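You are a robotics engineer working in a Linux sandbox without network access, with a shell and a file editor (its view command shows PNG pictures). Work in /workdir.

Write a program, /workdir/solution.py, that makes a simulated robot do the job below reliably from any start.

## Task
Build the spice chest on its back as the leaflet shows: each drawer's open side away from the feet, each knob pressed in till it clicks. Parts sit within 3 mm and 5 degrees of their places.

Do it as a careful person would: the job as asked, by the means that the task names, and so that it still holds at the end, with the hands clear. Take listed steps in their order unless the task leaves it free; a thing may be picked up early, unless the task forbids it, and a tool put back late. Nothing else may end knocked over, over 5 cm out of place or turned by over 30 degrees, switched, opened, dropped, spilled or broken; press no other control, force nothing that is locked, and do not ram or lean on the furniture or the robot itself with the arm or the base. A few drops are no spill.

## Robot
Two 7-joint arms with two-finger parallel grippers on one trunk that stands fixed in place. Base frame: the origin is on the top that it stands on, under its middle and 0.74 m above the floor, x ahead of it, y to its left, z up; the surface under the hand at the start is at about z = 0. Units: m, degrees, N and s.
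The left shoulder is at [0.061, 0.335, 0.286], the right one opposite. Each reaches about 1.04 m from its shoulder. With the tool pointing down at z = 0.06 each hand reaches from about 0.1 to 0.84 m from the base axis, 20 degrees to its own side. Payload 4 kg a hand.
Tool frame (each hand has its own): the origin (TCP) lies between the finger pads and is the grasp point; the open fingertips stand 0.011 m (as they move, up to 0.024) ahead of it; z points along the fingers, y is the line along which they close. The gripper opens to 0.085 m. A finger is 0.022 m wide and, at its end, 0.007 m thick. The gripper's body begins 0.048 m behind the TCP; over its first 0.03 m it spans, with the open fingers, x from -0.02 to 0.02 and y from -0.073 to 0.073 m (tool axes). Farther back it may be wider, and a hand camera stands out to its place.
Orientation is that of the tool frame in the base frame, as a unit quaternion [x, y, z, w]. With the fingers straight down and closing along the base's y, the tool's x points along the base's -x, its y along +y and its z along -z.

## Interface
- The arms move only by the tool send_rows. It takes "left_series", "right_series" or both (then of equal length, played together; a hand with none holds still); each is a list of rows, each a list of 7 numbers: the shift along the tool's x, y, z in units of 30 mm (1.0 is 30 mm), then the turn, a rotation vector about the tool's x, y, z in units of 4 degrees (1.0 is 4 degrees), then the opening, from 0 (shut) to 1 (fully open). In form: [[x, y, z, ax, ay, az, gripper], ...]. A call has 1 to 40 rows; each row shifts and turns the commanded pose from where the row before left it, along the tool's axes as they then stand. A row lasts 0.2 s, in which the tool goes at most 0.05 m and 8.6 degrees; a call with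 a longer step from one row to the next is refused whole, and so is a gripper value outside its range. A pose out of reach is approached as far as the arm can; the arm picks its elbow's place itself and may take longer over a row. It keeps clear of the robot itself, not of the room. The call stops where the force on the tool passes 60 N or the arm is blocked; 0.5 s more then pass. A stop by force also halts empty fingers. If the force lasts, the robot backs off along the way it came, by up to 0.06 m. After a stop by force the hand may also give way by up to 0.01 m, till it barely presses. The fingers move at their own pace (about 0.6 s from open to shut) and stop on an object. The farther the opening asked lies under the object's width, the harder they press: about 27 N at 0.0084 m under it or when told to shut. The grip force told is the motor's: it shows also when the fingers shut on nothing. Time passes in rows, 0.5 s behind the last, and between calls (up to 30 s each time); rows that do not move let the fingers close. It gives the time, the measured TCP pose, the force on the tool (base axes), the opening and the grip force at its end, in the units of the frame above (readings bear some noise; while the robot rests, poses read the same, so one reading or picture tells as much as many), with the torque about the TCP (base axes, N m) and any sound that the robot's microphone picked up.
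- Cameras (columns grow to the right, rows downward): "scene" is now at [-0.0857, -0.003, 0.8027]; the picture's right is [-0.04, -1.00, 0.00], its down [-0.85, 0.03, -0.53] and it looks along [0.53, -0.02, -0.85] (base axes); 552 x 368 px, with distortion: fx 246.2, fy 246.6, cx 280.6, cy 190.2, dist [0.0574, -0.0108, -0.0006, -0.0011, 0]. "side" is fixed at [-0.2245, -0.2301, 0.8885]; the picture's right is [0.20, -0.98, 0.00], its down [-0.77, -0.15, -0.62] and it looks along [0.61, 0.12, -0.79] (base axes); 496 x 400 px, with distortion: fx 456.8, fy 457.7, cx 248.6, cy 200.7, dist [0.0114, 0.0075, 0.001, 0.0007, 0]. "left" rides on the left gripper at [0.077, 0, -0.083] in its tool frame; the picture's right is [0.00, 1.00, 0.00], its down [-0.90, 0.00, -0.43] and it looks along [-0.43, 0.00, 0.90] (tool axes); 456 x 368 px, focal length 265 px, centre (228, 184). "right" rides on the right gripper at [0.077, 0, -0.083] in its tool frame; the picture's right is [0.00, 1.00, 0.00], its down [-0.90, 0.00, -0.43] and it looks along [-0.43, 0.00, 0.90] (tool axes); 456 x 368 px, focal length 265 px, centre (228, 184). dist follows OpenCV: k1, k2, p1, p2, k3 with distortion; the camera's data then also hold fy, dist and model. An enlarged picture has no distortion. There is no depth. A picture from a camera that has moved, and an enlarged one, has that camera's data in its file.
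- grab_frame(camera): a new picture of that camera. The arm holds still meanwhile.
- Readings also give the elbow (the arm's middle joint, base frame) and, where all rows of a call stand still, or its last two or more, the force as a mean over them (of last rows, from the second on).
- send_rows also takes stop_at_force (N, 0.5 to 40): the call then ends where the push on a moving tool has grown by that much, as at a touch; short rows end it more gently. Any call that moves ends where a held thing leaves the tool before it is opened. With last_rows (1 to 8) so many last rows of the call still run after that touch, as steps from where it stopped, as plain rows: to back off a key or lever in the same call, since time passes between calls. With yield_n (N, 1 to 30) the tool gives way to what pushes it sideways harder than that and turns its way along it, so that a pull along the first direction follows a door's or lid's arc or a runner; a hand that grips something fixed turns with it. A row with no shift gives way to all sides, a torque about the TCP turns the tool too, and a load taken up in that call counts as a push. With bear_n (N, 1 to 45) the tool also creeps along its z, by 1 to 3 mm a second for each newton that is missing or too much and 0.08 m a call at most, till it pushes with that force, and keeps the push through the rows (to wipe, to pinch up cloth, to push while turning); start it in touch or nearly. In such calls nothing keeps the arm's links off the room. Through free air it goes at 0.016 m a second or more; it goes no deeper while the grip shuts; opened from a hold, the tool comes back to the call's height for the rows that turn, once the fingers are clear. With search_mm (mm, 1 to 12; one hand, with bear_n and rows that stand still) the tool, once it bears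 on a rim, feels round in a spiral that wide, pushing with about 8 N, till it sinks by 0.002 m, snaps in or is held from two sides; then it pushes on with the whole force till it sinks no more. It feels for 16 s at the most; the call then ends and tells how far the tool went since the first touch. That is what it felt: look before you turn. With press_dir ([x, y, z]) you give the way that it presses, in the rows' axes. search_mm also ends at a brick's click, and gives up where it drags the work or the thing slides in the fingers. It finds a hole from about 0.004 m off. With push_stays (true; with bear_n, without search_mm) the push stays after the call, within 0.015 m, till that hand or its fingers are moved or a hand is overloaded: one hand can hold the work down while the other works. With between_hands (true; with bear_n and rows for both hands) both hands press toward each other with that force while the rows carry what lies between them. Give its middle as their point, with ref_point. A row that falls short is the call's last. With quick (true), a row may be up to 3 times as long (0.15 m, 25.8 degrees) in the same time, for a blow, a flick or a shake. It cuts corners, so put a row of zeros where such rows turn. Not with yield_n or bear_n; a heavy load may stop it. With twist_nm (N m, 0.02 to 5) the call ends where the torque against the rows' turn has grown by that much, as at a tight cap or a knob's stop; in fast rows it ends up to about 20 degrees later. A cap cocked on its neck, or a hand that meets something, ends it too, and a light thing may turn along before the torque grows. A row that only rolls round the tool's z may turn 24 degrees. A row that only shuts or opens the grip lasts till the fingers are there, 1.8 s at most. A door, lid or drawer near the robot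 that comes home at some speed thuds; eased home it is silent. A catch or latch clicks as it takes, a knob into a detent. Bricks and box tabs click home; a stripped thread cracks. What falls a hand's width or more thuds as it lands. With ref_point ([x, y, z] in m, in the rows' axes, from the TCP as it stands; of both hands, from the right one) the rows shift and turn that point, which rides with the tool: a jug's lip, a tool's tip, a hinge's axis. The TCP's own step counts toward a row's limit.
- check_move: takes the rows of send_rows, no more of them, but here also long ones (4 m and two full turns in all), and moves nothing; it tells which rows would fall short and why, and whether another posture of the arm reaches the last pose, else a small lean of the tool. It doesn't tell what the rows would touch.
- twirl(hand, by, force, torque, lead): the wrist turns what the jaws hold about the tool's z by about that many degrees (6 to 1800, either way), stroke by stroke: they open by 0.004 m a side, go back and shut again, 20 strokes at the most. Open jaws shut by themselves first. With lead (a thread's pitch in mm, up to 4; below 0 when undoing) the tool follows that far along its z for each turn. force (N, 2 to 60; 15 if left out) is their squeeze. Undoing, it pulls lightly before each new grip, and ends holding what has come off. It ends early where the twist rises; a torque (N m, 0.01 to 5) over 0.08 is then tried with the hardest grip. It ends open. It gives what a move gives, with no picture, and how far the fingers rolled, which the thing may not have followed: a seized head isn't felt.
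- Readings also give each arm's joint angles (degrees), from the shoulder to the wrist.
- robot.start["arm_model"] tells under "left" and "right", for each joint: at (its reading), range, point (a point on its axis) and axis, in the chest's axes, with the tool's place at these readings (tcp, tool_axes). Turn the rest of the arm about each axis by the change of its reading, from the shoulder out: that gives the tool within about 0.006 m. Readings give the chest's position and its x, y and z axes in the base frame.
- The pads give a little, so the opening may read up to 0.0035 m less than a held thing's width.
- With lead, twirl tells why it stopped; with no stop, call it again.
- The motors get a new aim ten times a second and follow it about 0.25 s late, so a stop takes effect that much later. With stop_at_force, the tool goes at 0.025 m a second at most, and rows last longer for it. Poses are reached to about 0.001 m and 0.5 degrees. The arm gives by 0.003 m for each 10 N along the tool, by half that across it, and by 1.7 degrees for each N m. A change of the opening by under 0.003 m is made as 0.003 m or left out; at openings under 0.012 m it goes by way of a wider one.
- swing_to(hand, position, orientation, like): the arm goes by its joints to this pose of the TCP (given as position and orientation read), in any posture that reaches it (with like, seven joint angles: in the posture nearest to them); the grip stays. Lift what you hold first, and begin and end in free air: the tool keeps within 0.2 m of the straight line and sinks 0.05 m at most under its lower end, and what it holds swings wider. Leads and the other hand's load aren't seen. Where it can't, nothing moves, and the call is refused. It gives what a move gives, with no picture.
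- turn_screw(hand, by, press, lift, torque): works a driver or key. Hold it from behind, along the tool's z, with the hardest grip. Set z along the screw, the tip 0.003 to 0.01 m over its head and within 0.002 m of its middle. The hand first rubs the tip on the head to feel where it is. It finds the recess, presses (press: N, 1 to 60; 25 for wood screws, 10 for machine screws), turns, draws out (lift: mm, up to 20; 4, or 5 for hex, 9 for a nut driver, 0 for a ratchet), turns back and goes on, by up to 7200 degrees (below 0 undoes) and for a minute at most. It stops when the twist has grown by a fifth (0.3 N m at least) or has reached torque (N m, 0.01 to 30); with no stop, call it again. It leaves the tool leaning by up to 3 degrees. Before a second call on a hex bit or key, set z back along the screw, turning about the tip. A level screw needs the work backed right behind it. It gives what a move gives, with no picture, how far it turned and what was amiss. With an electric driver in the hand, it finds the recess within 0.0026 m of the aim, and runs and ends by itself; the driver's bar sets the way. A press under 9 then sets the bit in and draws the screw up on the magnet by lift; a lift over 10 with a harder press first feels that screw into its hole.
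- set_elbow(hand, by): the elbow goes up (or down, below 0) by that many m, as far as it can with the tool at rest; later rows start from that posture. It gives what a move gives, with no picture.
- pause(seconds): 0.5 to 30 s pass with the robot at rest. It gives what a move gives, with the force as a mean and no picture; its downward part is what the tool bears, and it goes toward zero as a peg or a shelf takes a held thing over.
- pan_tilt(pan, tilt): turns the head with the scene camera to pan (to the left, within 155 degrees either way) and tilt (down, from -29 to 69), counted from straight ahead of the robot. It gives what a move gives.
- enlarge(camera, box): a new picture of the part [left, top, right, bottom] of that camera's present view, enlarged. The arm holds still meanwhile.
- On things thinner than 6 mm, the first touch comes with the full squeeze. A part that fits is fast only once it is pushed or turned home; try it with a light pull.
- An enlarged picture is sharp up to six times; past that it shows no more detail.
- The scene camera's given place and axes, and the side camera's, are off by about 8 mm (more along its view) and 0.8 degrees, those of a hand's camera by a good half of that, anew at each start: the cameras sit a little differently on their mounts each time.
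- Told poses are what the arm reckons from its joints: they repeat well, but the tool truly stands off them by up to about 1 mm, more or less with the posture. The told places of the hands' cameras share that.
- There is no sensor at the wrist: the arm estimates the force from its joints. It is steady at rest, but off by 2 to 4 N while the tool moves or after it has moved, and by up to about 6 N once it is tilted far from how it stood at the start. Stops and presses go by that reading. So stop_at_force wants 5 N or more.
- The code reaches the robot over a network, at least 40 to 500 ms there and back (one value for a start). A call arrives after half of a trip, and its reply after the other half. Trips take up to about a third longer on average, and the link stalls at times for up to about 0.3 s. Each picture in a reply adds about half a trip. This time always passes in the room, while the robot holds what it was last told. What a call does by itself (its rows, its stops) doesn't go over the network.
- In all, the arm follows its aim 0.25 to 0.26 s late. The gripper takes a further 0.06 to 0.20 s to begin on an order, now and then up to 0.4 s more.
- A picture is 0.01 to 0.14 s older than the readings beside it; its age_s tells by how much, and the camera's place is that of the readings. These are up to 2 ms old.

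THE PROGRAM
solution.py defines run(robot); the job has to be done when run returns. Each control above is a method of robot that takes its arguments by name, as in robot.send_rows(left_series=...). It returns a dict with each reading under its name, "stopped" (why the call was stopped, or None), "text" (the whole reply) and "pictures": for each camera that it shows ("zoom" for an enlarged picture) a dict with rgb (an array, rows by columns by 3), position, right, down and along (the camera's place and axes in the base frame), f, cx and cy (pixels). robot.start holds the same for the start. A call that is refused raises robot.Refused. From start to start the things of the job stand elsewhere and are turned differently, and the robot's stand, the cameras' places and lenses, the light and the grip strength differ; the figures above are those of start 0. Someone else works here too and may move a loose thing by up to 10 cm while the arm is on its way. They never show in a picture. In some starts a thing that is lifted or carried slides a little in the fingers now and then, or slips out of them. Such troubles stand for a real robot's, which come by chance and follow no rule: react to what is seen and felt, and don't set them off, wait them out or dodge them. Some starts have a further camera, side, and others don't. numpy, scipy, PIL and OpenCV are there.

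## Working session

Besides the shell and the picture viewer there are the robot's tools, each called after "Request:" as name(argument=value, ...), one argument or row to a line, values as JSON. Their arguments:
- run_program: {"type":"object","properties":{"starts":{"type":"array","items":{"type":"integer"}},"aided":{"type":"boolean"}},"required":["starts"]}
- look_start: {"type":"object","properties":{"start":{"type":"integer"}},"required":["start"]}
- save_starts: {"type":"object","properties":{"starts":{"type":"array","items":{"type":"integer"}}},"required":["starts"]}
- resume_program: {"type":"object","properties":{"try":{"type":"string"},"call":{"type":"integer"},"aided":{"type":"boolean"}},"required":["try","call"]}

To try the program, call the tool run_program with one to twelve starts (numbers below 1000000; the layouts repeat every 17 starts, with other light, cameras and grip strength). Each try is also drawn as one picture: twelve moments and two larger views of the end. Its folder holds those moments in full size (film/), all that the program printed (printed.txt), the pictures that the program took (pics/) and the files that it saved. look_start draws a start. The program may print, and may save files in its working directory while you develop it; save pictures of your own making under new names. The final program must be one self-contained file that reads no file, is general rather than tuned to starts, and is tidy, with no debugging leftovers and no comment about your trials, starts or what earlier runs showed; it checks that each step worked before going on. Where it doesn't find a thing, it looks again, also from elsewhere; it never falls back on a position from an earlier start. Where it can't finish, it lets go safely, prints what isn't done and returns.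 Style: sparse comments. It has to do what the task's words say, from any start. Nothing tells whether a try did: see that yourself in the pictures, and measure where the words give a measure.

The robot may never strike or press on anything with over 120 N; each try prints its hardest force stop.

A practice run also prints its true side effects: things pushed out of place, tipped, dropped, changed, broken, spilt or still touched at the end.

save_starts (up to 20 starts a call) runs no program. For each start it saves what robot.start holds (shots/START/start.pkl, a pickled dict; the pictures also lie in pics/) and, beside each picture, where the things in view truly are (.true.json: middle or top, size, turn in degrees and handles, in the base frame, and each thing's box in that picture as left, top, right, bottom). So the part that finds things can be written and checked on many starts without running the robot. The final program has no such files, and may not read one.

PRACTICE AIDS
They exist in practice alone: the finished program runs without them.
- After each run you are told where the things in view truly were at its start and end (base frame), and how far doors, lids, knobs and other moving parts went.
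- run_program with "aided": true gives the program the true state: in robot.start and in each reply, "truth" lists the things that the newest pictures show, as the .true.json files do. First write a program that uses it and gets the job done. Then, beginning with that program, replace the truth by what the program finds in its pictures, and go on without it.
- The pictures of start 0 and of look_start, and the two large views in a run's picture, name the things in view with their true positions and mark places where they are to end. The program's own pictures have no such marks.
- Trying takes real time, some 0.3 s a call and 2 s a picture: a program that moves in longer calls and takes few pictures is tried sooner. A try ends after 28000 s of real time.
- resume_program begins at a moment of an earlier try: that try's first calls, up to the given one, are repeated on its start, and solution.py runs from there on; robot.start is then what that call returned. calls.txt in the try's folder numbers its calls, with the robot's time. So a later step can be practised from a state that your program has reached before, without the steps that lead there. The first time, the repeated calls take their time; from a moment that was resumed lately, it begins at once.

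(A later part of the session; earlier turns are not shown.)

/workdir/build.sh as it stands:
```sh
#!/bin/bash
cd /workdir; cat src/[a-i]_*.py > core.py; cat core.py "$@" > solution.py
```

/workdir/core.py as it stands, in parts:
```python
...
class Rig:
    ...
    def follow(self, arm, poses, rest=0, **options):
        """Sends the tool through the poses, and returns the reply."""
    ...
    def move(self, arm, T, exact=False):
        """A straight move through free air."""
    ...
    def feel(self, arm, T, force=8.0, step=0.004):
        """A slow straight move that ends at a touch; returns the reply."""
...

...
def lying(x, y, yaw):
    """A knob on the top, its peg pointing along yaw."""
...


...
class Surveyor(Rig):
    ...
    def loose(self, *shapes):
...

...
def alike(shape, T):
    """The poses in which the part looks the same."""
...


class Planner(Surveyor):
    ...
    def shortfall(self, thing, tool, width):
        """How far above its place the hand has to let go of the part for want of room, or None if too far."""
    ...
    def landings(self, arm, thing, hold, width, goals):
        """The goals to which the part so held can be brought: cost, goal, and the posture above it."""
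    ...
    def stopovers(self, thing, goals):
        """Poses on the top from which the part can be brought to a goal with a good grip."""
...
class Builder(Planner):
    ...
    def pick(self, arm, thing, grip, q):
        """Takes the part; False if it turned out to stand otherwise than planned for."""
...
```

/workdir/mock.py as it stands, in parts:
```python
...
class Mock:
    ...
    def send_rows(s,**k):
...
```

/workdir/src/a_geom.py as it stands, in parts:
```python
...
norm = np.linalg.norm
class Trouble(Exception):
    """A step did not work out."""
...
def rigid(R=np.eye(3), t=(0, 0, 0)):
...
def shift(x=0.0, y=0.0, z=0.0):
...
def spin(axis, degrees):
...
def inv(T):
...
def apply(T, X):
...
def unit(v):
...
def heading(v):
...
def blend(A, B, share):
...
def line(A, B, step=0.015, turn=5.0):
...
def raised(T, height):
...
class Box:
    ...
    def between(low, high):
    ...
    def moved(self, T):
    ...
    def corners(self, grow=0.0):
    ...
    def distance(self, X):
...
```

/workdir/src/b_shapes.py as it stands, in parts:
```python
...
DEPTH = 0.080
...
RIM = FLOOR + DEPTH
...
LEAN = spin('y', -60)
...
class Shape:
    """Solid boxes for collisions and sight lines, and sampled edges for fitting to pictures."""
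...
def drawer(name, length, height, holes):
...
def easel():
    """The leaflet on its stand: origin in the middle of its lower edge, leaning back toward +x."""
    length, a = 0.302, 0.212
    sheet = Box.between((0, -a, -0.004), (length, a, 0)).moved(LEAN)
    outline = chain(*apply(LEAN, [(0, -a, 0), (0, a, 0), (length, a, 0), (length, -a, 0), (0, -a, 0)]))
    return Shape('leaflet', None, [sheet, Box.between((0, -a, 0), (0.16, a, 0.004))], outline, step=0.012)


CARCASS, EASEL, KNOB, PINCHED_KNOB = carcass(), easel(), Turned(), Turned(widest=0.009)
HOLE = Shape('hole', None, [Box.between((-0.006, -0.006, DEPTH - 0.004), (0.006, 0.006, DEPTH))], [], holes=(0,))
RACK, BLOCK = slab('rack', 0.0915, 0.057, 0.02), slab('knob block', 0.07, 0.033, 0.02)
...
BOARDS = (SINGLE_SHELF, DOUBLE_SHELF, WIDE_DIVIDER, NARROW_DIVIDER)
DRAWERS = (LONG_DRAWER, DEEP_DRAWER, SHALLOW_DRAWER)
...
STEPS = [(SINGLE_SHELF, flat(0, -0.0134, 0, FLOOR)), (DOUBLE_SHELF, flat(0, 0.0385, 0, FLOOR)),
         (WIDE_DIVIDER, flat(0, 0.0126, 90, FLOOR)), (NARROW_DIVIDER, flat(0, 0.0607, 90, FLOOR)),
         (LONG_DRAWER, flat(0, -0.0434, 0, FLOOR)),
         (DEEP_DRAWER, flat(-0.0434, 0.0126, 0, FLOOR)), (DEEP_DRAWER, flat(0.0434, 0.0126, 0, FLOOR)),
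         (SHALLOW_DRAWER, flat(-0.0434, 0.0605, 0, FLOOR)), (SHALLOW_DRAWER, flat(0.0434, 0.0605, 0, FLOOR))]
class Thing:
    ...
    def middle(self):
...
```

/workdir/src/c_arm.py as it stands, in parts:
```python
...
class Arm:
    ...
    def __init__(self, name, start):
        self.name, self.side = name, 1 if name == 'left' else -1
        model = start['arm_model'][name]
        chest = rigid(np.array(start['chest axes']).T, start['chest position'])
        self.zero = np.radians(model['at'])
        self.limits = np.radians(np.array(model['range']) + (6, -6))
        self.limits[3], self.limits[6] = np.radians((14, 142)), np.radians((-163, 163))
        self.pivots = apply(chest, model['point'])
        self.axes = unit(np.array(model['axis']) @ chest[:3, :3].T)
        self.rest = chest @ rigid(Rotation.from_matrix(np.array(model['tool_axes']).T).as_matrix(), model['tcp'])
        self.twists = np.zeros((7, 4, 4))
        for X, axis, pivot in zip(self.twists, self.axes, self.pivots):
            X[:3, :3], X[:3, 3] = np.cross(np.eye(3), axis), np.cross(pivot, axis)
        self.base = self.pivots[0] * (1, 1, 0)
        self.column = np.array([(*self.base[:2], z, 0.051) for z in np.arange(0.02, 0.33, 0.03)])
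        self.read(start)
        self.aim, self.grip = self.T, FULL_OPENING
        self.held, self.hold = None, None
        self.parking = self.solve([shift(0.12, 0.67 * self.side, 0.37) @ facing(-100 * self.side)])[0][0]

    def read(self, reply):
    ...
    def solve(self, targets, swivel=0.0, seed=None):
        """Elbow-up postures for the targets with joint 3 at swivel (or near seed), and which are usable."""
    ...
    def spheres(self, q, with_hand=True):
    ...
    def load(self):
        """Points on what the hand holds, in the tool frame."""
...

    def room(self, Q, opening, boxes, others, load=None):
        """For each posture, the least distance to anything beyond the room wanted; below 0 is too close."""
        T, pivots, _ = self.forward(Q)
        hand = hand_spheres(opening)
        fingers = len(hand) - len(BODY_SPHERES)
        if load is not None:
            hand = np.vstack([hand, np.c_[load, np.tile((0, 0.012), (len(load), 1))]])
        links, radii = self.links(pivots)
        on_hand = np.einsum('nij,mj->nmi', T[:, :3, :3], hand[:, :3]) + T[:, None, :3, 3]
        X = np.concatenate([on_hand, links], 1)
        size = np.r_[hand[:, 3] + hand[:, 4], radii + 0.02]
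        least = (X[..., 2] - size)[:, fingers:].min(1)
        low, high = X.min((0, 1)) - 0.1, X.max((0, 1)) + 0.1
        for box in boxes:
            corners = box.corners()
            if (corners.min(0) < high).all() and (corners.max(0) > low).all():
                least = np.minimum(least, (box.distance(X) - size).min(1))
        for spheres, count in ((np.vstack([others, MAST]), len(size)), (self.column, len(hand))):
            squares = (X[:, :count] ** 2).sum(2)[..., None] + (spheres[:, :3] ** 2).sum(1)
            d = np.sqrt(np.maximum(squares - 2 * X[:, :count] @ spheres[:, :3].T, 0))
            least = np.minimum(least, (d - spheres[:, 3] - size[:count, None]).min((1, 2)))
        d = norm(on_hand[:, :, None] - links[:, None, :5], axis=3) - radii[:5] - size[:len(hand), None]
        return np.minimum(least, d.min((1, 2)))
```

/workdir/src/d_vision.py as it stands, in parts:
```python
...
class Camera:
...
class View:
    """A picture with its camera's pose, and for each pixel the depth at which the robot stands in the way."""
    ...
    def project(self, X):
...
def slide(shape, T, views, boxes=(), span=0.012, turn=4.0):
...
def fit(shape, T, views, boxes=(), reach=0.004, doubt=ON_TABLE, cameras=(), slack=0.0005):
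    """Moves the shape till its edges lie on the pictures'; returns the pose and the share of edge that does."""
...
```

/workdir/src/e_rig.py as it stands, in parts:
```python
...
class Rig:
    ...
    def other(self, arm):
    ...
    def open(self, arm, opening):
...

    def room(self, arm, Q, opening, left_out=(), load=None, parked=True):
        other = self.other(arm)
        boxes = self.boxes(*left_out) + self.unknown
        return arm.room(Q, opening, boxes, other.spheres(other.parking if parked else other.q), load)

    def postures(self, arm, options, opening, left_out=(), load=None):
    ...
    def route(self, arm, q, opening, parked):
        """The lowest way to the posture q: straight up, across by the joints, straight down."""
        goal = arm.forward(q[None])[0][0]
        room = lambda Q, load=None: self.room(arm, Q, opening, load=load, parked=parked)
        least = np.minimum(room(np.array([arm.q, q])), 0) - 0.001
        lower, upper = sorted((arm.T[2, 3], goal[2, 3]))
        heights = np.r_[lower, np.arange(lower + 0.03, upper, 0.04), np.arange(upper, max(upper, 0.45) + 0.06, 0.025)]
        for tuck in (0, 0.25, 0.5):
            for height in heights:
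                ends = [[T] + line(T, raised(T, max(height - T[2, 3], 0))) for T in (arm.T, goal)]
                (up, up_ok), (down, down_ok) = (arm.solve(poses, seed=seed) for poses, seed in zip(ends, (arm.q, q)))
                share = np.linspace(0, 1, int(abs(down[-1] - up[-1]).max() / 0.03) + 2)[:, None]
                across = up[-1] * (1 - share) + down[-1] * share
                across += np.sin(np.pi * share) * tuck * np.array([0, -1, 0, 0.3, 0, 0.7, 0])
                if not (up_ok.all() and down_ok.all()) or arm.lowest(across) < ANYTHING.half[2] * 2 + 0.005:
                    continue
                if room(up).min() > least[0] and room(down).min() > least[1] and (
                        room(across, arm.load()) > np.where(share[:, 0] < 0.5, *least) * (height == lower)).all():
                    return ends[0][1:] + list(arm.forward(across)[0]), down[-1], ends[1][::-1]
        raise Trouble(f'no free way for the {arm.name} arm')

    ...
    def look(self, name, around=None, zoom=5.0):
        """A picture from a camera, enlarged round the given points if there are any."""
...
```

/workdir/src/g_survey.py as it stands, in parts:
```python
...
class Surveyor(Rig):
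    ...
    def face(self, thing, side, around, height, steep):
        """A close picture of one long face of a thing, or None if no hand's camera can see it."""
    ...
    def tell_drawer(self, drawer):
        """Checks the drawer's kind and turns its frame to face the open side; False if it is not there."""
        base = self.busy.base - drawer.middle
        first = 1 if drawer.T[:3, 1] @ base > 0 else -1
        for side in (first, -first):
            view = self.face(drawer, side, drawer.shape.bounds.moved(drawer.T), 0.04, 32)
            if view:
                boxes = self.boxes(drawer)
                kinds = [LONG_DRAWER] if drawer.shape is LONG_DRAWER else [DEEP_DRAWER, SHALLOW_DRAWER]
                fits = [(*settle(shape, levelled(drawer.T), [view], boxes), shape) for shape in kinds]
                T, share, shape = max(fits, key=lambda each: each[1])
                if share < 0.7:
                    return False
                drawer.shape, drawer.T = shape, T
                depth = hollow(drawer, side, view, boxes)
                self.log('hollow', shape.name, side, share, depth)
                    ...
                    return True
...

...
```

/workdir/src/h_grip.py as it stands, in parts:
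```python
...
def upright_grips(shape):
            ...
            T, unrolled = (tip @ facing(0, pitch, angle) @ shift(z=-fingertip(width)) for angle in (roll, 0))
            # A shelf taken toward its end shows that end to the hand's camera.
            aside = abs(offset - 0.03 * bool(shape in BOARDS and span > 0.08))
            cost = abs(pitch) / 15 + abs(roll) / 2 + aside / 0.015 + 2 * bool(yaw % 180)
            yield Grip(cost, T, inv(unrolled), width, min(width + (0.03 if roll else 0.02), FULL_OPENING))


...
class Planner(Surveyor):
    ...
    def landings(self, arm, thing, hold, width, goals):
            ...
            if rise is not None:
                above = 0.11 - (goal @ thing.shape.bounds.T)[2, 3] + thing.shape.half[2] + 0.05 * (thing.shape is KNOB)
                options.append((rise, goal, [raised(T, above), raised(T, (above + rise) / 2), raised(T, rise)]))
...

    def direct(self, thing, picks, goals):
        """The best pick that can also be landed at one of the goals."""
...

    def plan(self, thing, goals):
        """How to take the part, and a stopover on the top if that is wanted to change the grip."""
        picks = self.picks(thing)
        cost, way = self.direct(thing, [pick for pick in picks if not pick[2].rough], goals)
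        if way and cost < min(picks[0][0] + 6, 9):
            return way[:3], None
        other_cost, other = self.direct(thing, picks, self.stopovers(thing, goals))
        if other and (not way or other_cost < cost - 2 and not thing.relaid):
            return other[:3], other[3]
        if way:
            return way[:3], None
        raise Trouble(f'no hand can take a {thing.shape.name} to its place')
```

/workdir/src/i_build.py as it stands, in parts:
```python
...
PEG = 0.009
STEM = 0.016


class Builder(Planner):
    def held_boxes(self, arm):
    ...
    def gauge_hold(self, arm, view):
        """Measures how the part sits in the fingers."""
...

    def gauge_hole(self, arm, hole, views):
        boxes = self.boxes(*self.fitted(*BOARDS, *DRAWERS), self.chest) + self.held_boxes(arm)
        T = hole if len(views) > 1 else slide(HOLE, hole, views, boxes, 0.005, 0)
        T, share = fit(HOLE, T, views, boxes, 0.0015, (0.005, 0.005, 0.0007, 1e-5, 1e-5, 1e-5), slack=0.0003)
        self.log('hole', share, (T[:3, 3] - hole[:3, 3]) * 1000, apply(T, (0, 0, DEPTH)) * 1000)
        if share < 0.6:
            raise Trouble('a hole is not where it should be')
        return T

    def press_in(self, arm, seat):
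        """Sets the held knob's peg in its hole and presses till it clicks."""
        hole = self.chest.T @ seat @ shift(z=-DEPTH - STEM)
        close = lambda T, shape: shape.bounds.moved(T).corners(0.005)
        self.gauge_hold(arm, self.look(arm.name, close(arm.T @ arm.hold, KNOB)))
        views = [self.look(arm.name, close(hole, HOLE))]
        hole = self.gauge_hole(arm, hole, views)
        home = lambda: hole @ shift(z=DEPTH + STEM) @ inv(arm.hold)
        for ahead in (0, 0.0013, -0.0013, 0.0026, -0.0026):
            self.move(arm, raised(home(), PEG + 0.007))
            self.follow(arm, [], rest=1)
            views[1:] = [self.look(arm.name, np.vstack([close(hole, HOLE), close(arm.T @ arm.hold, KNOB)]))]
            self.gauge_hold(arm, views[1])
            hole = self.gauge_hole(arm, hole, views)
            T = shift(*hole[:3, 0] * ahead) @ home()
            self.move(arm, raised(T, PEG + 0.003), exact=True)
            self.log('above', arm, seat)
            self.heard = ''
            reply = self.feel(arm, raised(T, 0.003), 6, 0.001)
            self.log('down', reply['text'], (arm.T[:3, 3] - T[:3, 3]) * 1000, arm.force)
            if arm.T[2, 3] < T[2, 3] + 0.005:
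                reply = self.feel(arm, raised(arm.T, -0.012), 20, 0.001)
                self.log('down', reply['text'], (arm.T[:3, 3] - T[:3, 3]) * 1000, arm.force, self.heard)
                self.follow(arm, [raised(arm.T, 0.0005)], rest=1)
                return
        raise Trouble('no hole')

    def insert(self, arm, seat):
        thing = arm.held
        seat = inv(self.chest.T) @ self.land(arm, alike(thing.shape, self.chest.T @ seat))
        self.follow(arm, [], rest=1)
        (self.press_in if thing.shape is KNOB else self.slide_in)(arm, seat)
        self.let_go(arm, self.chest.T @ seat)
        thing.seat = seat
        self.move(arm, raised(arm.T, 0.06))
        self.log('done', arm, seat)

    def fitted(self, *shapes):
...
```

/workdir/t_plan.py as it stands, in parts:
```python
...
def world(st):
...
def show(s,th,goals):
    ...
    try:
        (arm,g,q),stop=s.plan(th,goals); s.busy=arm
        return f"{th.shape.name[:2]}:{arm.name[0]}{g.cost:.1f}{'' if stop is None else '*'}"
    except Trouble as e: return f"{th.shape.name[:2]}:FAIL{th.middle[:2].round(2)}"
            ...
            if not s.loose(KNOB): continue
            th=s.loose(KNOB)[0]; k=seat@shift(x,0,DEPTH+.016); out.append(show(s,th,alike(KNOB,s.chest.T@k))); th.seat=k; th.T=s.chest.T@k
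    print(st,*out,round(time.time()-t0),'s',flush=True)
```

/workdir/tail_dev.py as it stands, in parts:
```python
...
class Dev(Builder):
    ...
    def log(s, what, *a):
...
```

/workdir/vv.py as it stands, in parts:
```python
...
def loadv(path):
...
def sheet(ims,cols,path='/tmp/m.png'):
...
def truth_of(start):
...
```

View /tmp/m.png

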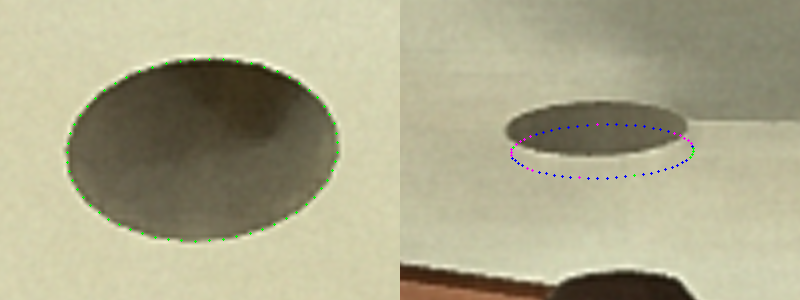

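```bash
cd /workdir && cat > ed.py <<'E'
def sub(path, old, new, count=1):
    path='/workdir/src/'+path if '/' not in path else path
    s=open(path).read(); assert old in s, (path, old[:70]); open(path,'w').write(s.replace(old,new,count))
E
python - <<'E'
from ed import sub
sub('c_arm.py','def room(self, Q, opening, boxes, others, load=None):','def room(self, Q, opening, boxes, others, load=None, margin=0.0):')
sub('c_arm.py','''                least = np.minimum(least, (box.distance(X) - size).min(1))''','''                least = np.minimum(least, (box.distance(X) - size).min(1) - margin)''')
sub('c_arm.py','X.min((0, 1)) - 0.1, X.max((0, 1)) + 0.1','X.min((0, 1)) - 0.12, X.max((0, 1)) + 0.12')
sub('e_rig.py','''    def room(self, arm, Q, opening, left_out=(), load=None, parked=True):''','''    def room(self, arm, Q, opening, left_out=(), load=None, parked=True, margin=0.0):''')
sub('e_rig.py','''other.spheres(other.parking if parked else other.q), load)''','''other.spheres(other.parking if parked else other.q), load, margin)''')
sub('e_rig.py','''        room = lambda Q, load=None: self.room(arm, Q, opening, load=load, parked=parked)
''','''        room = lambda Q, **more: self.room(arm, Q, opening, parked=parked, **more)
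''')
sub('e_rig.py','''        for tuck in (0, 0.25, 0.5):
''','''        for margin, tuck in itertools.product((0.025, 0.008), (0, 0.25, 0.5)):
''')
sub('e_rig.py','''                if room(up).min() > least[0] and room(down).min() > least[1] and (
                        room(across, arm.load()) > np.where(share[:, 0] < 0.5, *least) * (height == lower)).all():''',
'''                if room(up).min() > least[0] and room(down).min() > least[1] and (
                        room(across, load=arm.load(), margin=margin) > least.min() * (height == lower)).all():''')
sub('e_rig.py','ANYTHING.half[2] * 2 + 0.005','ANYTHING.half[2] * 2 + 0.012')
sub('b_shapes.py','''    sheet = Box.between((0, -a, -0.004), (length, a, 0)).moved(LEAN)
''','''    sheet = Box.between((0, -a, -0.004), (length, a, 0)).moved(LEAN)
''')
sub('e_rig.py','''        boxes = self.boxes(*left_out) + self.unknown
''','''        boxes = self.boxes(*left_out) + self.unknown
        boxes += [EASEL_BERTH.moved(thing.T) for thing in self.things if thing.shape is EASEL]
''')
sub('b_shapes.py','''HOLE = Shape(''','''EASEL_BERTH = Box.between((0.1, -0.232, -0.03), (0.322, 0.232, 0.014)).moved(LEAN)
HOLE = Shape(''')
sub('h_grip.py','''            # A shelf taken toward its end shows that end to the hand's camera.
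            aside = abs(offset - 0.03 * bool(shape in BOARDS and span > 0.08))
            cost = abs(pitch) / 15 + abs(roll) / 2 + aside / 0.015 + 2 * bool(yaw % 180)
''','''            cost = abs(pitch) / 15 + abs(roll) / 2 + abs(offset) / 0.006 + 2 * bool(yaw % 180)
''')
sub('h_grip.py','above = 0.11 - (goal','above = 0.12 - (goal')
sub('h_grip.py',"+ 0.05 * (thing.shape is KNOB)","+ 0.045 * (thing.shape is KNOB)")
sub('i_build.py','''    def gauge_hole(self, arm, hole, views):
        boxes = self.boxes(*self.fitted(*BOARDS, *DRAWERS), self.chest) + self.held_boxes(arm)
        T = hole if len(views) > 1 else slide(HOLE, hole, views, boxes, 0.005, 0)
        T, share = fit(HOLE, T, views, boxes, 0.0015, (0.005, 0.005, 0.0007, 1e-5, 1e-5, 1e-5), slack=0.0003)
        self.log('hole', share, (T[:3, 3] - hole[:3, 3]) * 1000, apply(T, (0, 0, DEPTH)) * 1000)
        if share < 0.6:
            raise Trouble('a hole is not where it should be')
        return T
''','''    def sight_hole(self, arm, hole, view):
        """The camera's place and its line of sight to the middle of the hole."""
        boxes = [box for knob in self.fitted(KNOB) for box in knob.boxes()] + self.held_boxes(arm)
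        T = slide(HOLE, hole, [view], boxes, 0.006, 0)
        T, share = fit(HOLE, T, [view], boxes, 0.0015, (0.005, 0.005, 0.001, 1e-5, 1e-5, 1e-5), slack=0.0003)
        self.log('hole', share, (T[:3, 3] - hole[:3, 3]) * 1000)
        if share < 0.6:
            raise Trouble('a hole is not where it should be')
        return view.T[:3, 3], unit(apply(T, (0, 0, DEPTH)) - view.T[:3, 3])

    def locate_hole(self, hole, sights):
        """Where the lines of sight meet, near the level of the drawers' fronts."""
        weights = [np.eye(3) - np.outer(way, way) for _, way in sights] + [np.diag((0, 0, 0.03))]
        points = [eye for eye, _ in sights] + [(0, 0, RIM)]
        mouth = np.linalg.solve(sum(weights), sum(W @ point for W, point in zip(weights, points)))
        self.log('mouth', mouth * 1000)
        return rigid(hole[:3, :3], mouth - (0, 0, DEPTH))
''')
sub('i_build.py','''        views = [self.look(arm.name, close(hole, HOLE))]
        hole = self.gauge_hole(arm, hole, views)
''','''        steep = self.sight_hole(arm, hole, self.look(arm.name, close(hole, HOLE)))
        hole = self.locate_hole(hole, [steep])
''')
sub('i_build.py','''            views[1:] = [self.look(arm.name, np.vstack([close(hole, HOLE), close(arm.T @ arm.hold, KNOB)]))]
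            self.gauge_hold(arm, views[1])
            hole = self.gauge_hole(arm, hole, views)
''','''            view = self.look(arm.name, np.vstack([close(hole, HOLE), close(arm.T @ arm.hold, KNOB)]))
            self.gauge_hold(arm, view)
            hole = self.locate_hole(hole, [steep, self.sight_hole(arm, hole, view)])
''')
sub('i_build.py','''            T = shift(*hole[:3, 0] * ahead) @ home()''','''            T = shift(*unit(steep[1] * (1, 1, 0)) * ahead) @ home()''')
E
./build.sh tail_dev.py; echo "012_start7 9" > dev_resume; python - <<'E'
import pickle
print({k:pickle.loads(v)['n'] for k,v in pickle.load(open('/workdir/runs/012_start7/states.pkl','rb')).items()})
E
sed -n 243,247p runs/012_start7/calls.txt
```

```text
{0: 57, 1: 77, 2: 94, 3: 113, 4: 129, 5: 153, 6: 174, 7: 200, 8: 223, 9: 245}
243 549.0 s send_rows
244 550.8 s send_rows
245 551.1 s grab_frame
246 557.2 s send_rows
247 559.8 s swing_to
```

Request:
resume_program(
  try="012_start7",
  call=245,
  aided=true,
)

```text
start 7: the program ran to its end; ended at 1023 s after 220 calls; force stops 0; side effects: sc knob5 is still touched; picture: runs/013_start7/film.png
truly, at the start (base frame, m): spice chest carcass middle [0.314, -0.033, 0.047], turned -96.0 degrees; single groove shelf middle [0.343, 0.199, 0.046], turned -80.0 degrees; double groove shelf middle [0.384, 0.207, 0.046], turned -80.0 degrees; wide divider middle [0.293, 0.237, 0.046], turned -80.0 degrees; narrow divider middle [0.309, 0.148, 0.046], turned -80.0 degrees; long drawer box middle [0.511, -0.359, 0.04], turned 116.0 degrees; deep drawer box middle [0.2, -0.193, 0.04], turned 14.0 degrees; deep drawer box middle [0.365, -0.196, 0.04], turned 11.0 degrees; shallow drawer box middle [0.39, -0.315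, 0.04], turned -95.0 degrees; shallow drawer box middle [0.322, -0.405, 0.04], turned 98.0 degrees; turned walnut knob middle [0.133, 0.302, 0.008], turned 130.0 degrees; turned walnut knob middle [0.479, 0.132, 0.008], turned -10.0 degrees; turned walnut knob middle [0.104, 0.015, 0.008], turned 158.0 degrees; turned walnut knob middle [0.446, 0.163, 0.008], turned -177.0 degrees; turned walnut knob middle [0.149, 0.228, 0.008], turned 68.0 degrees; turned walnut knob middle [0.106, 0.193, 0.008], turned -154.0 degrees
truly, at the end (base frame, m): spice chest carcass middle [0.314, -0.033, 0.047], turned -96.0 degrees; single groove shelf middle [0.301, -0.031, 0.046], turned -96.0 degrees; double groove shelf middle [0.353, -0.036, 0.046], turned -96.0 degrees; wide divider middle [0.327, -0.034, 0.046], turned -6.0 degrees; narrow divider middle [0.375, -0.038, 0.046], turned -6.0 degrees; long drawer box middle [0.272, -0.028, 0.046], turned -96.0 degrees; deep drawer box middle [0.323, -0.078, 0.046], turned -96.0 degrees; deep drawer box middle [0.332, 0.009, 0.046], turned -96.0 degrees; shallow drawer box middle [0.379, 0.005, 0.046], turned -96.0 degrees; shallow drawer box middle [0.37, -0.081, 0.046], turned -96.0 degrees; turned walnut knob middle [0.133, 0.302, 0.008], turned 130.0 degrees; turned walnut knob middle [0.267, -0.071, 0.093], turned -82.0 degrees; turned walnut knob middle [0.276, 0.015, 0.093], turned 12.0 degrees; turned walnut knob middle [0.332, 0.009, 0.093], turned -65.0 degrees; turned walnut knob middle [0.383, 0.006, 0.102], turned 24.0 degrees; turned walnut knob middle [0.323, -0.078, 0.093], turned -66.0 degrees
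elf.slide_in)(arm, seat)
    ~~~~~~~~~~~~~~~~~~~~~~~~~~~~~~~~~~~~~~~~~~~~~~~~~~~~~~~~~^^^^^^^^^^^
  File "solution.py", line 1534, in press_in
    raise Trouble('no hole')
<run_path>.Trouble: no hole

clock 1022.8 calls 465 pictures 27
```

```bash
cd /workdir && grep -v "^ *[~^]" runs/013_start7/log.txt | sed 's/stopped in row/row/; s/: the force on the tool changed.*//; s/turned walnut//' | cut -c1-130 | head -120
```

```text
[245 551s] step 9
[245 551s] plan knob right 2.1333 False
[250 563s] sight 1.0 [-0.38 -0.39 -0.77  0.29 -0.45  0.29]
[254 570s] grip 0.0196 0.02 [ 0.06  0.06 -0.03 -0.14  0.12 -0.03]
[259 583s] hold 0.9859 [ 0.92 -0.07 -0.38 -0.2  -1.38  0.  ]
[260 583s] hole 1.0 [ 1.47 -0.32  0.94]
[260 583s] mouth [276.13  15.79  86.  ]
[263 587s] hold 0.9929 [ 0.01  0.01  0.01 -0.01 -0.3   0.  ]
[263 587s] hole 1.0 [-0.28 -0.45 -0.56]
[263 587s] mouth [275.57  15.35  85.39]
[265 589s] above  knob [0.74 0.11 2.  ] -10.0 0
[266 592s] down [ 0.16 -0.17  2.81] [ 3.9 -1.7 -0.9]
  call 267 send_rows heard: snap
[267 595s] down [ 0.46  0.33 -2.39] [ 3.5 -2.4 14.1] snap
[272 601s] done  knob [ 0.74  0.11 -9.  ] -12.0 0
[272 601s] step 10
[272 601s] plan knob right 4.0 True
[276 610s] sight 1.0 [-0.39 -0.04 -0.56 -0.19 -1.49 -0.32]
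[281 618s] grip 0.0192 0.02 [ 0.44  0.19  0.37 -0.21 -0.   -0.26]
[287 634s] plan knob left 0.0 False
[294 665s] sight 1.0 [ 0.18 -0.05 -1.26 -0.31  0.5  -0.07]
[297 671s] grip 0.0192 0.02 [ 0.24 -0.6   0.44 -0.06 -0.11  0.16]
[303 684s] hold 1.0 [-0.05 -0.06  0.81 -1.23 -2.67  0.  ]
[304 684s] hole 1.0 [ 1.52 -2.59  1.05]
[304 684s] mouth [268.01 -71.24  86.  ]
[307 688s] hold 0.9946 [-0.06  0.02 -0.02 -0.05 -0.02 -0.  ]
[307 688s] hole 1.0 [ 0.43 -0.89  0.18]
[307 688s] mouth [267.86 -70.78  85.31]
[311 692s] above  knob [-1.11  1.25  2.  ] -16.0 0
[312 695s] down [ 0.19 -0.72  3.45] [ 0.8 -0.2 -2. ]
  call 313 send_rows heard: snap
[313 699s] down [-0.01 -1.22 -1.15] [-1.4  2.4 14.4] snap
[318 704s] done  knob [-0.2   0.84 -9.  ] -16.0 0
[318 704s] step 11
[318 704s] plan knob left 0.0 False
[323 716s] sight 1.0 [ 0.53 -0.74 -0.08 -0.36  0.58 -0.16]
[328 724s] grip 0.0192 0.02 [-0.14 -0.74  0.75 -0.09  0.05  0.05]
[333 734s] hold 0.9884 [ 0.71 -0.03 -0.24 -0.34 -1.13  0.  ]
[334 734s] hole 1.0 [ 1.02 -2.76  0.9 ]
[334 734s] mouth [332.     8.87  86.  ]
[337 738s] hold 0.9709 [ 0.03  0.02  0.04 -0.    0.02 -0.  ]
[337 738s] hole 1.0 [ 0.42 -0.62  0.04]
[337 738s] mouth [331.67   9.27  85.25]
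[340 741s] above  knob [-0.16  0.04  2.  ] -14.0 0
[341 744s] down [0.31 0.05 3.71] [ 0.5 -1.4 -2.1]
  call 342 send_rows heard: snap
[342 748s] down [ 0.71 -0.65 -0.89] [-2.3  1.2 13.6] snap
[347 754s] done  knob [ 0.47  0.82 -9.  ] -14.0 0
[347 754s] step 12
[347 754s] plan knob right 4.0 True
[356 794s] sight 1.0 [-0.33 -1.05 -0.32  1.2  -1.42  0.66]
[359 800s] grip 0.0192 0.02 [ 0.5  -0.13  0.55 -0.15  0.29  0.14]
[367 823s] plan knob left 0.0 False
[374 853s] sight 1.0 [ 0.27 -0.2  -1.17 -0.47  0.48 -0.08]
[379 861s] grip 0.0192 0.02 [-0.25  0.19  0.05  0.48  0.13 -0.  ]
[385 874s] hold 0.9767 [ 0.2  -0.01  0.1  -0.28 -0.78 -0.  ]
[386 874s] hole 1.0 [ 1.16 -2.9   1.1 ]
[386 874s] mouth [323.13 -77.5   86.  ]
[389 878s] hold 1.0 [-0.01 -0.    0.01 -0.01 -0.03  0.  ]
[389 878s] hole 1.0 [ 0.67 -0.54  0.29]
[389 878s] mouth [323.03 -77.19  85.55]
[391 880s] above  knob [0.26 1.08 3.  ] -15.0 0
[392 883s] down [-0.07 -0.04  2.75] [ 0.6 -0.5 -0.5]
  call 393 send_rows heard: snap
[393 886s] down [ 0.53 -0.54 -1.05] [-1.8  1.6 14.1] snap
[398 892s] done  knob [ 1.04  0.45 -9.  ] -15.0 0
[398 892s] step 13
[398 892s] plan knob right 5.8126 True
[407 930s] sight 1.0 [-0.26  0.3  -2.53 -0.47 -1.58 -0.98]
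[412 938s] grip 0.03 0.0309 [-0.36 -0.35  0.21 -0.31  0.08 -0.09]
[418 954s] plan knob right 0.4 False
[423 965s] sight 1.0 [-0.54  3.44  1.64  2.99  0.74  0.64]
[426 972s] grip 0.0192 0.02 [-0.39  0.6  -0.24  0.02 -0.07 -0.13]
[431 983s] hold 1.0 [ 0.52  0.14 -0.78  1.53 -0.21  0.  ]
[432 983s] hole 1.0 [ 1.38 -0.91  0.64]
[432 983s] mouth [379.75   5.03  86.  ]
[435 986s] hold 0.9884 [ 0.28 -0.11 -0.01  0.28  1.04 -0.  ]
[435 986s] hole 1.0 [ 0.06 -0.09 -0.14]
[435 986s] mouth [379.53   4.92  85.75]
[437 988s] above  knob [1.46 0.94 3.  ] 15.0 1
  call 438 send_rows row 8 (right hand)
[438 991s] down [-0.37  0.2   7.6 ] [2.7 0.3 1.8]
[441 993s] hold 0.9825 [-0.07 -0.05  0.01  0.11 -0.32 -0.  ]
[441 993s] hole 1.0 [ 0.16 -0.07 -0.22]
[441 993s] mouth [379.14   4.8   85.31]
[445 998s] above  knob [0.32 0.11 2.  ] 15.0 0
  call 446 send_rows row 9 (right hand)
[446 1001s] down [-0.04  0.81  9.33] [ 3.9 -0.6 -1. ]
[449 1003s] hold 0.9941 [-0.1  -0.07  0.17 -0.84  0.13  0.  ]
[449 1003s] hole 1.0 [0.44 0.42 0.16]
[449 1003s] mouth [379.04   4.98  85.26]
[452 1006s] above  knob [2.45 0.79 2.  ] 15.0 0
  call 453 send_rows row 8 (right hand)
[453 1009s] down [0.74 0.15 9.51] [2.6 0.2 0.5]
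[456 1011s] hold 0.9941 [ 0.05  0.02  0.02 -0.17  0.03 -0.  ]
[456 1011s] hole 1.0 [ 0.43 -0.08  0.3 ]
[456 1011s] mouth [379.31   4.89  85.51]
[458 1013s] above  knob [-1.66  0.43  2.  ] 15.0 0
  call 459 send_rows row 8 (right hand)
[459 1016s] down [ 0.12 -0.03  9.27] [ 2.1 -1.   0.9]
[462 1018s] hold 0.9884 [-0.    0.01 -0.   -0.06  0.07 -0.  ]
[462 1018s] hole 1.0 [0.3  0.1  0.06]
[462 1018s] mouth [379.23   4.91  85.43]
[464 1020s] above  knob [3.44 0.63 2.  ] 15.0 0
  call 465 send_rows row 8 (right hand)
[465 1023s] down [1.03 0.33 9.52] [3.2 0.8 0.4]
Traceback (most recent call last):
  File "solution.py", line 1664, in run
    b.finish(int(step))
  File "solution.py", line 1596, in finish
    self.install(shape, seat)
  File "solution.py", line 1582, in install
    return self.insert(arm, seat)
  File "solution.py", line 1540, in insert
    (self.press_in if thing.shape is KNOB else self.slide_in)(arm, seat)
  File "solution.py", line 1534, in press_in
    raise Trouble('no hole')
<run_path>.Trouble: no hole
calibration [array([ 3.94,  4.4 , -0.37, -0.08,  0.11,  0.28]), array([-7.5 , -4.31, -0.35,  0.05,  0.26,  0.21]), array([-2.89,  
```

```bash
cd /workdir && cat > solution.py <<'E'
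import numpy as np
from scipy.spatial.transform import Rotation
def show(r): print(r['clock'],r['right_position'],r['right_force'],r['right_opening'],[l for l in r['text'].split('\n') if not l.startswith(('left','right_','right j','chest','head','clock'))])
def run(robot):
    r=robot.start; show(r)
    R=Rotation.from_quat(r['right_orientation']).as_matrix()
    d=R.T@np.array([0,0,-1.])
    r=robot.send_rows(right_series=[[0,0,0,0,0,0,0]]*5,bear_n=20,search_mm=5,press_dir=d.tolist()); show(r)
    R2=Rotation.from_quat(r['right_orientation']).as_matrix(); print(np.degrees(Rotation.from_matrix(R.T@R2).as_rotvec()))
    print([(t['centre'],t['tilt']) for t in robot.grab_frame(camera='right')['truth'] if 'walnut' in t['name']])
E
```

```text
(no output)
```

Request:
resume_program(
  try="013_start7",
  call=465,
  aided=true,
)

```text
start 7: the program ran to its end; ended at 1041 s after 2 calls; force stops 0; side effects: sc knob5 is still touched; picture: runs/014_start7/film.png
truly, at the start (base frame, m): spice chest carcass middle [0.314, -0.033, 0.047], turned -96.0 degrees; single groove shelf middle [0.343, 0.199, 0.046], turned -80.0 degrees; double groove shelf middle [0.384, 0.207, 0.046], turned -80.0 degrees; wide divider middle [0.293, 0.237, 0.046], turned -80.0 degrees; narrow divider middle [0.309, 0.148, 0.046], turned -80.0 degrees; long drawer box middle [0.511, -0.359, 0.04], turned 116.0 degrees; deep drawer box middle [0.2, -0.193, 0.04], turned 14.0 degrees; deep drawer box middle [0.365, -0.196, 0.04], turned 11.0 degrees; shallow drawer box middle [0.39, -0.315, 0.04], turned -95.0 degrees; shallow drawer box middle [0.322, -0.405, 0.04], turned 98.0 degrees; turned walnut knob middle [0.133, 0.302, 0.008], turned 130.0 degrees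; turned walnut knob middle [0.479, 0.132, 0.008], turned -10.0 degrees; turned walnut knob middle [0.104, 0.015, 0.008], turned 158.0 degrees; turned walnut knob middle [0.446, 0.163, 0.008], turned -177.0 degrees; turned walnut knob middle [0.149, 0.228, 0.008], turned 68.0 degrees; turned walnut knob middle [0.106, 0.193, 0.008], turned -154.0 degrees
truly, at the end (base frame, m): spice chest carcass middle [0.314, -0.033, 0.047], turned -96.0 degrees; single groove shelf middle [0.301, -0.031, 0.046], turned -96.0 degrees; double groove shelf middle [0.353, -0.037, 0.046], turned -96.0 degrees; wide divider middle [0.327, -0.034, 0.046], turned -6.0 degrees; narrow divider middle [0.375, -0.039, 0.046], turned -5.0 degrees; long drawer box middle [0.272, -0.028, 0.046], turned -96.0 degrees; deep drawer box middle [0.323, -0.078, 0.046], turned -96.0 degrees; deep drawer box middle [0.331, 0.009, 0.046], turned -96.0 degrees; shallow drawer box middle [0.379, 0.004, 0.046], turned -96.0 degrees; shallow drawer box middle [0.37, -0.082, 0.046], turned -96.0 degrees; turned walnut knob middle [0.133, 0.302, 0.008], turned 130.0 degrees; turned walnut knob middle [0.268, -0.071, 0.093], turned -82.0 degrees; turned walnut knob middle [0.276, 0.015, 0.093], turned 12.0 degrees; turned walnut knob middle [0.331, 0.009, 0.093], turned -65.0 degrees; turned walnut knob middle [0.384, 0.001, 0.102], turned 25.0 degrees; turned walnut knob middle [0.323, -0.078, 0.093], turned -66.0 degrees
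1022.8 [0.3969, 0.0082, 0.1227] [3.2, 0.8, 0.4] 0.0192 ["stopped in row 8 (right hand): the force on the tool changed by as much as was asked; the commanded pose now lies on the row's line, as far along as the tool got"]
1040.3 [0.3959, 0.0029, 0.118] [3.4, -0.4, 6.7] 0.0192 ['the right tool went since the first touch: [-0.0008, -0.0051, -0.0046]']
[-0.14534231  0.01467178 -0.43327598]
[([0.133, 0.302, 0.008], 78), ([0.268, -0.071, 0.093], 0), ([0.276, 0.015, 0.093], 0), ([0.331, 0.009, 0.093], 0), ([0.384, 0.001, 0.102], 11), ([0.323, -0.078, 0.093], 0)]
```

```bash
cd /workdir && python - <<'E'
from ed import sub
s=open('src/i_build.py').read()
a=s.index('    def press_in'); b=s.index('    def insert')
s=s[:a]+'''    def press_in(self, arm, seat):
        """Sets the held knob's peg in its hole and presses till it clicks."""
        hole = self.chest.T @ seat @ shift(z=-DEPTH - STEM)
        close = lambda T, shape: shape.bounds.moved(T).corners(0.005)
        self.gauge_hold(arm, self.look(arm.name, close(arm.T @ arm.hold, KNOB)))
        steep = self.sight_hole(arm, hole, self.look(arm.name, close(hole, HOLE)))
        hole = self.locate_hole(hole, [steep])
        home = lambda: hole @ shift(z=DEPTH + STEM) @ inv(arm.hold)
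        for ahead, aside in PECKS:
            self.move(arm, raised(home(), PEG + 0.007))
            self.follow(arm, [], rest=1)
            view = self.look(arm.name, np.vstack([close(hole, HOLE), close(arm.T @ arm.hold, KNOB)]))
            self.gauge_hold(arm, view)
            hole = self.locate_hole(hole, [steep, self.sight_hole(arm, hole, view)])
            T = shift(*apply(spin('z', heading(steep[1])), (ahead, aside, 0))) @ home()
            for height in (0.003, 0.0015):
                self.follow(arm, line(arm.aim, raised(T, PEG + height), 0.002), rest=1)
                self.log('near', (arm.T[:3, 3] - T[:3, 3]) * 1000)
                arm.aim = blend(arm.aim, arm.T, 0.6)
            self.log('above', arm, seat)
            self.heard = ''
            for force, left in ((6, PEG - 0.0006), (10, PEG - 0.004)):
                if arm.T[2, 3] > T[2, 3] + PEG - 0.004:
                    reply = self.feel(arm, raised(T, 0.002), force, 0.001)
                    self.log('down', reply['text'], (arm.T[:3, 3] - T[:3, 3]) * 1000, arm.force)
                if arm.T[2, 3] > T[2, 3] + left:
                    break
            else:
                for depth in (0.012, 0.004, 0.004):
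                    if 'snap' not in self.heard and arm.force[2] < 28:
                        reply = self.feel(arm, raised(arm.T, -depth), 22, 0.001)
                        self.log('down', reply['text'], (arm.T[:3, 3] - T[:3, 3]) * 1000, arm.force, self.heard)
                self.follow(arm, [raised(arm.T, 0.0005)], rest=1)
                return
        raise Trouble('no hole')

'''+s[b:]
s=s.replace('STEM = 0.016\n','STEM = 0.016\nPECKS = 0.0012 * np.array([(0, 0), (0, 0), (1, 0), (-1, 0), (0, 1), (0, -1), (2, 0), (-2, 0)])\n')
open('src/i_build.py','w').write(s)
E
./build.sh tail_dev.py; cat > /tmp/a.py <<'E'
import sys; sys.path.insert(0,'/workdir')
from vv import *
ims=[]
for st,p in ((4,(0.176,0.312)),(10,(0.133,0.281))):
    print(st,[(t['name'][:8],t['centre'][:2],t['yaw']) for t in truth_of(st) if norm(np.array(t['centre'][:2])-p)<0.2])
    s=pickle.load(open(f'shots/{st}/start.pkl','rb'))
    for n in ('scene','side'):
        if n in s['pictures']:
            pic=s['pictures'][n]; v=View(pic,Camera(n,pic),np.zeros((0,4))); u=v.project(np.array([*p,0.])).astype(int)
            k=60 if n=='scene' else 100
            im=np.pad(pic['rgb'],((k,k),(k,k),(0,0)))[u[1]:u[1]+2*k,u[0]:u[0]+2*k]; ims.append(cv2.resize(im,(400,400),interpolation=cv2.INTER_CUBIC))
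sheet(ims,4)
E
python /tmp/a.py
```

```text
4 [('spice ch', [0.296, 0.23], -90.0), ('narrow d', [0.277, 0.453], -92.0), ('turned w', [0.176, 0.312], -45.0), ('turned w', [0.094, 0.397], -158.0)]
10 [('spice ch', [0.293, 0.261], -4.0), ('deep dra', [0.103, 0.144], -35.0), ('turned w', [0.131, 0.454], -70.0), ('turned w', [0.086, 0.211], -175.0), ('turned w', [0.133, 0.281], 92.0)]
```

View /tmp/m.png

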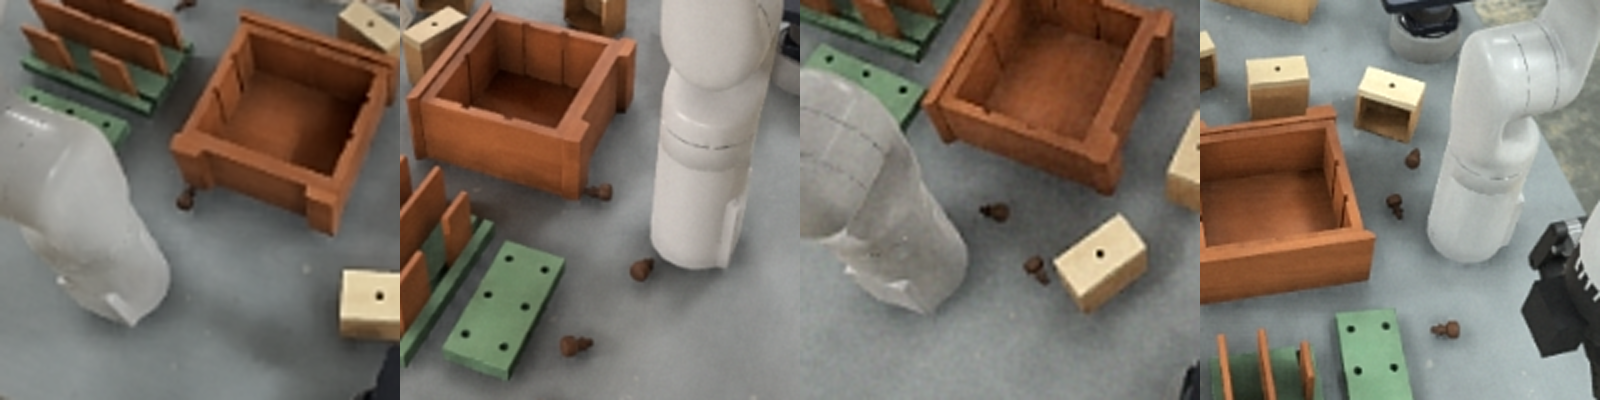

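```bash
cd /workdir && python - <<'E'
from ed import sub
sub('c_arm.py','''        size = np.r_[hand[:, 3] + hand[:, 4], radii + 0.02]
''','''        size = np.r_[hand[:, 3] + hand[:, 4] * self.caution, radii + 0.02]
''')
sub('c_arm.py','''        self.held, self.hold = None, None
''','''        self.held, self.hold = None, None
        self.caution = 1.0
''')
E
./build.sh tail_dev.py; cat > /tmp/a.py <<'E'
import sys; sys.path.insert(0,'/workdir')
from t_plan import *
for st,p in ((4,(0.176,0.312)),(10,(0.133,0.281))):
    m,s=world(st)
    for shape,seat in STEPS:
        th=s.loose(shape)[0]; th.seat=seat; th.T=s.chest.T@seat
    th=min(s.loose(KNOB),key=lambda t:norm(t.middle[:2]-p))
    goals=alike(KNOB,s.chest.T@STEPS[5][1]@shift(0,0,DEPTH+.016))
    for c in (1,.7,.4):
        for a in s.arms: a.caution=c
        picks=s.picks(th); stop=s.stopovers(th,goals)
        print(st,c,len(picks),len(stop))
        for cost,arm,g,q in picks[:4]:
            T=lying(*th.T[:2,3],heading(-th.T[:3,2]))@g.T
            print('   ',arm.name,round(cost,2),g.rough,g.width,T[:3,2].round(2),T[:3,1].round(2),T[2,3].round(4),[s.shortfall(th,G@inv(g.hold),g.width) for G in stop[:3]],len(s.landings(arm,th,g.hold,g.width,stop)))
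E
OPENBLAS_NUM_THREADS=1 python /tmp/a.py
```

```text
4 1 0 41
4 0.7 0 41
4 0.4 1 41
    right 7.0 True 0.02 [-0.02  0.25 -0.97] [ 0.05 -0.97 -0.25] 0.0306 [np.float64(0.0), np.float64(0.0), np.float64(0.0)] 39
10 1 1 37
    right 8.12 True 0.027713451316238473 [-0.01  0.24 -0.97] [ 0.05 -0.97 -0.24] 0.0299 [np.float64(0.002), np.float64(0.002), np.float64(0.002)] 33
10 0.7 1 37
    right 8.12 True 0.027713451316238473 [-0.01  0.24 -0.97] [ 0.05 -0.97 -0.24] 0.0299 [np.float64(0.002), np.float64(0.002), np.float64(0.002)] 33
10 0.4 1 37
    right 8.12 True 0.027713451316238473 [-0.01  0.24 -0.97] [ 0.05 -0.97 -0.24] 0.0299 [np.float64(0.002), np.float64(0.002), np.float64(0.002)] 33
```

```bash
cd /workdir && python - <<'E'
from ed import sub
s=open('src/h_grip.py').read()
a=s.index('    def plan(self')
s=s[:a]+'''    def plan(self, thing, goals):
        """How to take the part, and a stopover on the top if that is wanted to change the grip."""
        stopovers = None
        for caution in (1.0, 0.5, 0.15):
            for arm in self.arms:
                arm.caution = caution
            picks = self.picks(thing)
            cost, way = self.direct(thing, [pick for pick in picks if not pick[2].rough], goals)
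            if way and cost < min(picks[0][0] + 6, 9):
                return way[:3], None
            stopovers = stopovers or self.stopovers(thing, goals)
            other_cost, other = self.direct(thing, picks, stopovers)
            if other and (not way or other_cost < cost - 2 and not thing.relaid):
                return other[:3], other[3]
            if way:
                return way[:3], None
        raise Trouble(f'no hand can take a {thing.shape.name} to its place')
'''
open('src/h_grip.py','w').write(s)
sub('/workdir/t_plan.py','''            th=s.loose(KNOB)[0]; k=''','''            th=min(s.loose(KNOB),key=lambda t:norm(t.middle-s.chest.middle)); k=''')
sub('/workdir/t_plan.py','''{'' if stop is None else '*'}"''','''{'' if stop is None else '*'}{'' if arm.caution==1 else '!'+str(arm.caution)}"''')
sub('g_survey.py','''        for side in (first, -first):
            view = self.face(drawer, side, drawer.shape.bounds.moved(drawer.T), 0.04, 32)
''','''        for steep, side in itertools.product((32, 50), (first, -first)):
            view = self.face(drawer, side, drawer.shape.bounds.moved(drawer.T), 0.04, steep)
''')
E
./build.sh tail_dev.py; export OPENBLAS_NUM_THREADS=1; (python t_plan.py 4 0 1 & python t_plan.py 10 9 11; wait); cat > /tmp/a.py <<'E'
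import sys; sys.path.insert(0,'/workdir')
from vv import *
d,c,V=loadv('runs/012_start9'); sheet([V[-1].rgb],1)
E
python /tmp/a.py
```

```text
4 si:l0.0 do:l0.0 wi:l0.0 na:l0.0 lo:r0.0 de:r0.0 de:r0.0 sh:r0.0 sh:r0.0 kn:r6.5*!0.5 kn:l4.0* kn:l0.0 kn:l0.0 kn:l0.0 kn:l0.0 15 s
10 si:l0.0 do:l0.0 wi:l0.0 na:l0.0 lo:l0.0 de:r0.0 de:r0.0 sh:r0.0 sh:l0.0 kn:l4.7* kn:r7.6* kn:r4.7* kn:l0.0 kn:l0.8 kn:l0.0 16 s
9 si:l0.0 do:l0.0 wi:l0.0 na:l0.0 lo:r1.0 de:r0.0 de:l3.0* sh:l1.0 sh:l5.0 kn:r4.0* kn:r0.4 kn:r5.8* kn:l0.8 kn:l4.0* kn:l0.8 14 s
0 si:l0.0 do:l0.0 wi:l0.0 na:l0.0 lo:l6.0 de:r0.0 de:l2.0 sh:l0.0 sh:r0.0 kn:r5.3* kn:r4.0* kn:l0.8 kn:r4.0* kn:l4.0* kn:l4.0* 16 s
11 si:l0.0 do:l0.0 wi:l0.0 na:l0.0 lo:r0.0 de:r3.0 de:r0.0 sh:r2.0 sh:l4.0 kn:l4.0* kn:l0.4 kn:l0.0 kn:l0.8 kn:l4.0* kn:l2.1 11 s
1 si:l0.0 do:l0.0 wi:l0.0 na:l0.0 lo:l1.0 de:r5.0 de:r0.0 sh:r0.0 sh:r5.0 kn:r5.2* kn:r4.0* kn:r2.1 kn:r4.0* kn:l0.0 kn:r0.0 13 s
```

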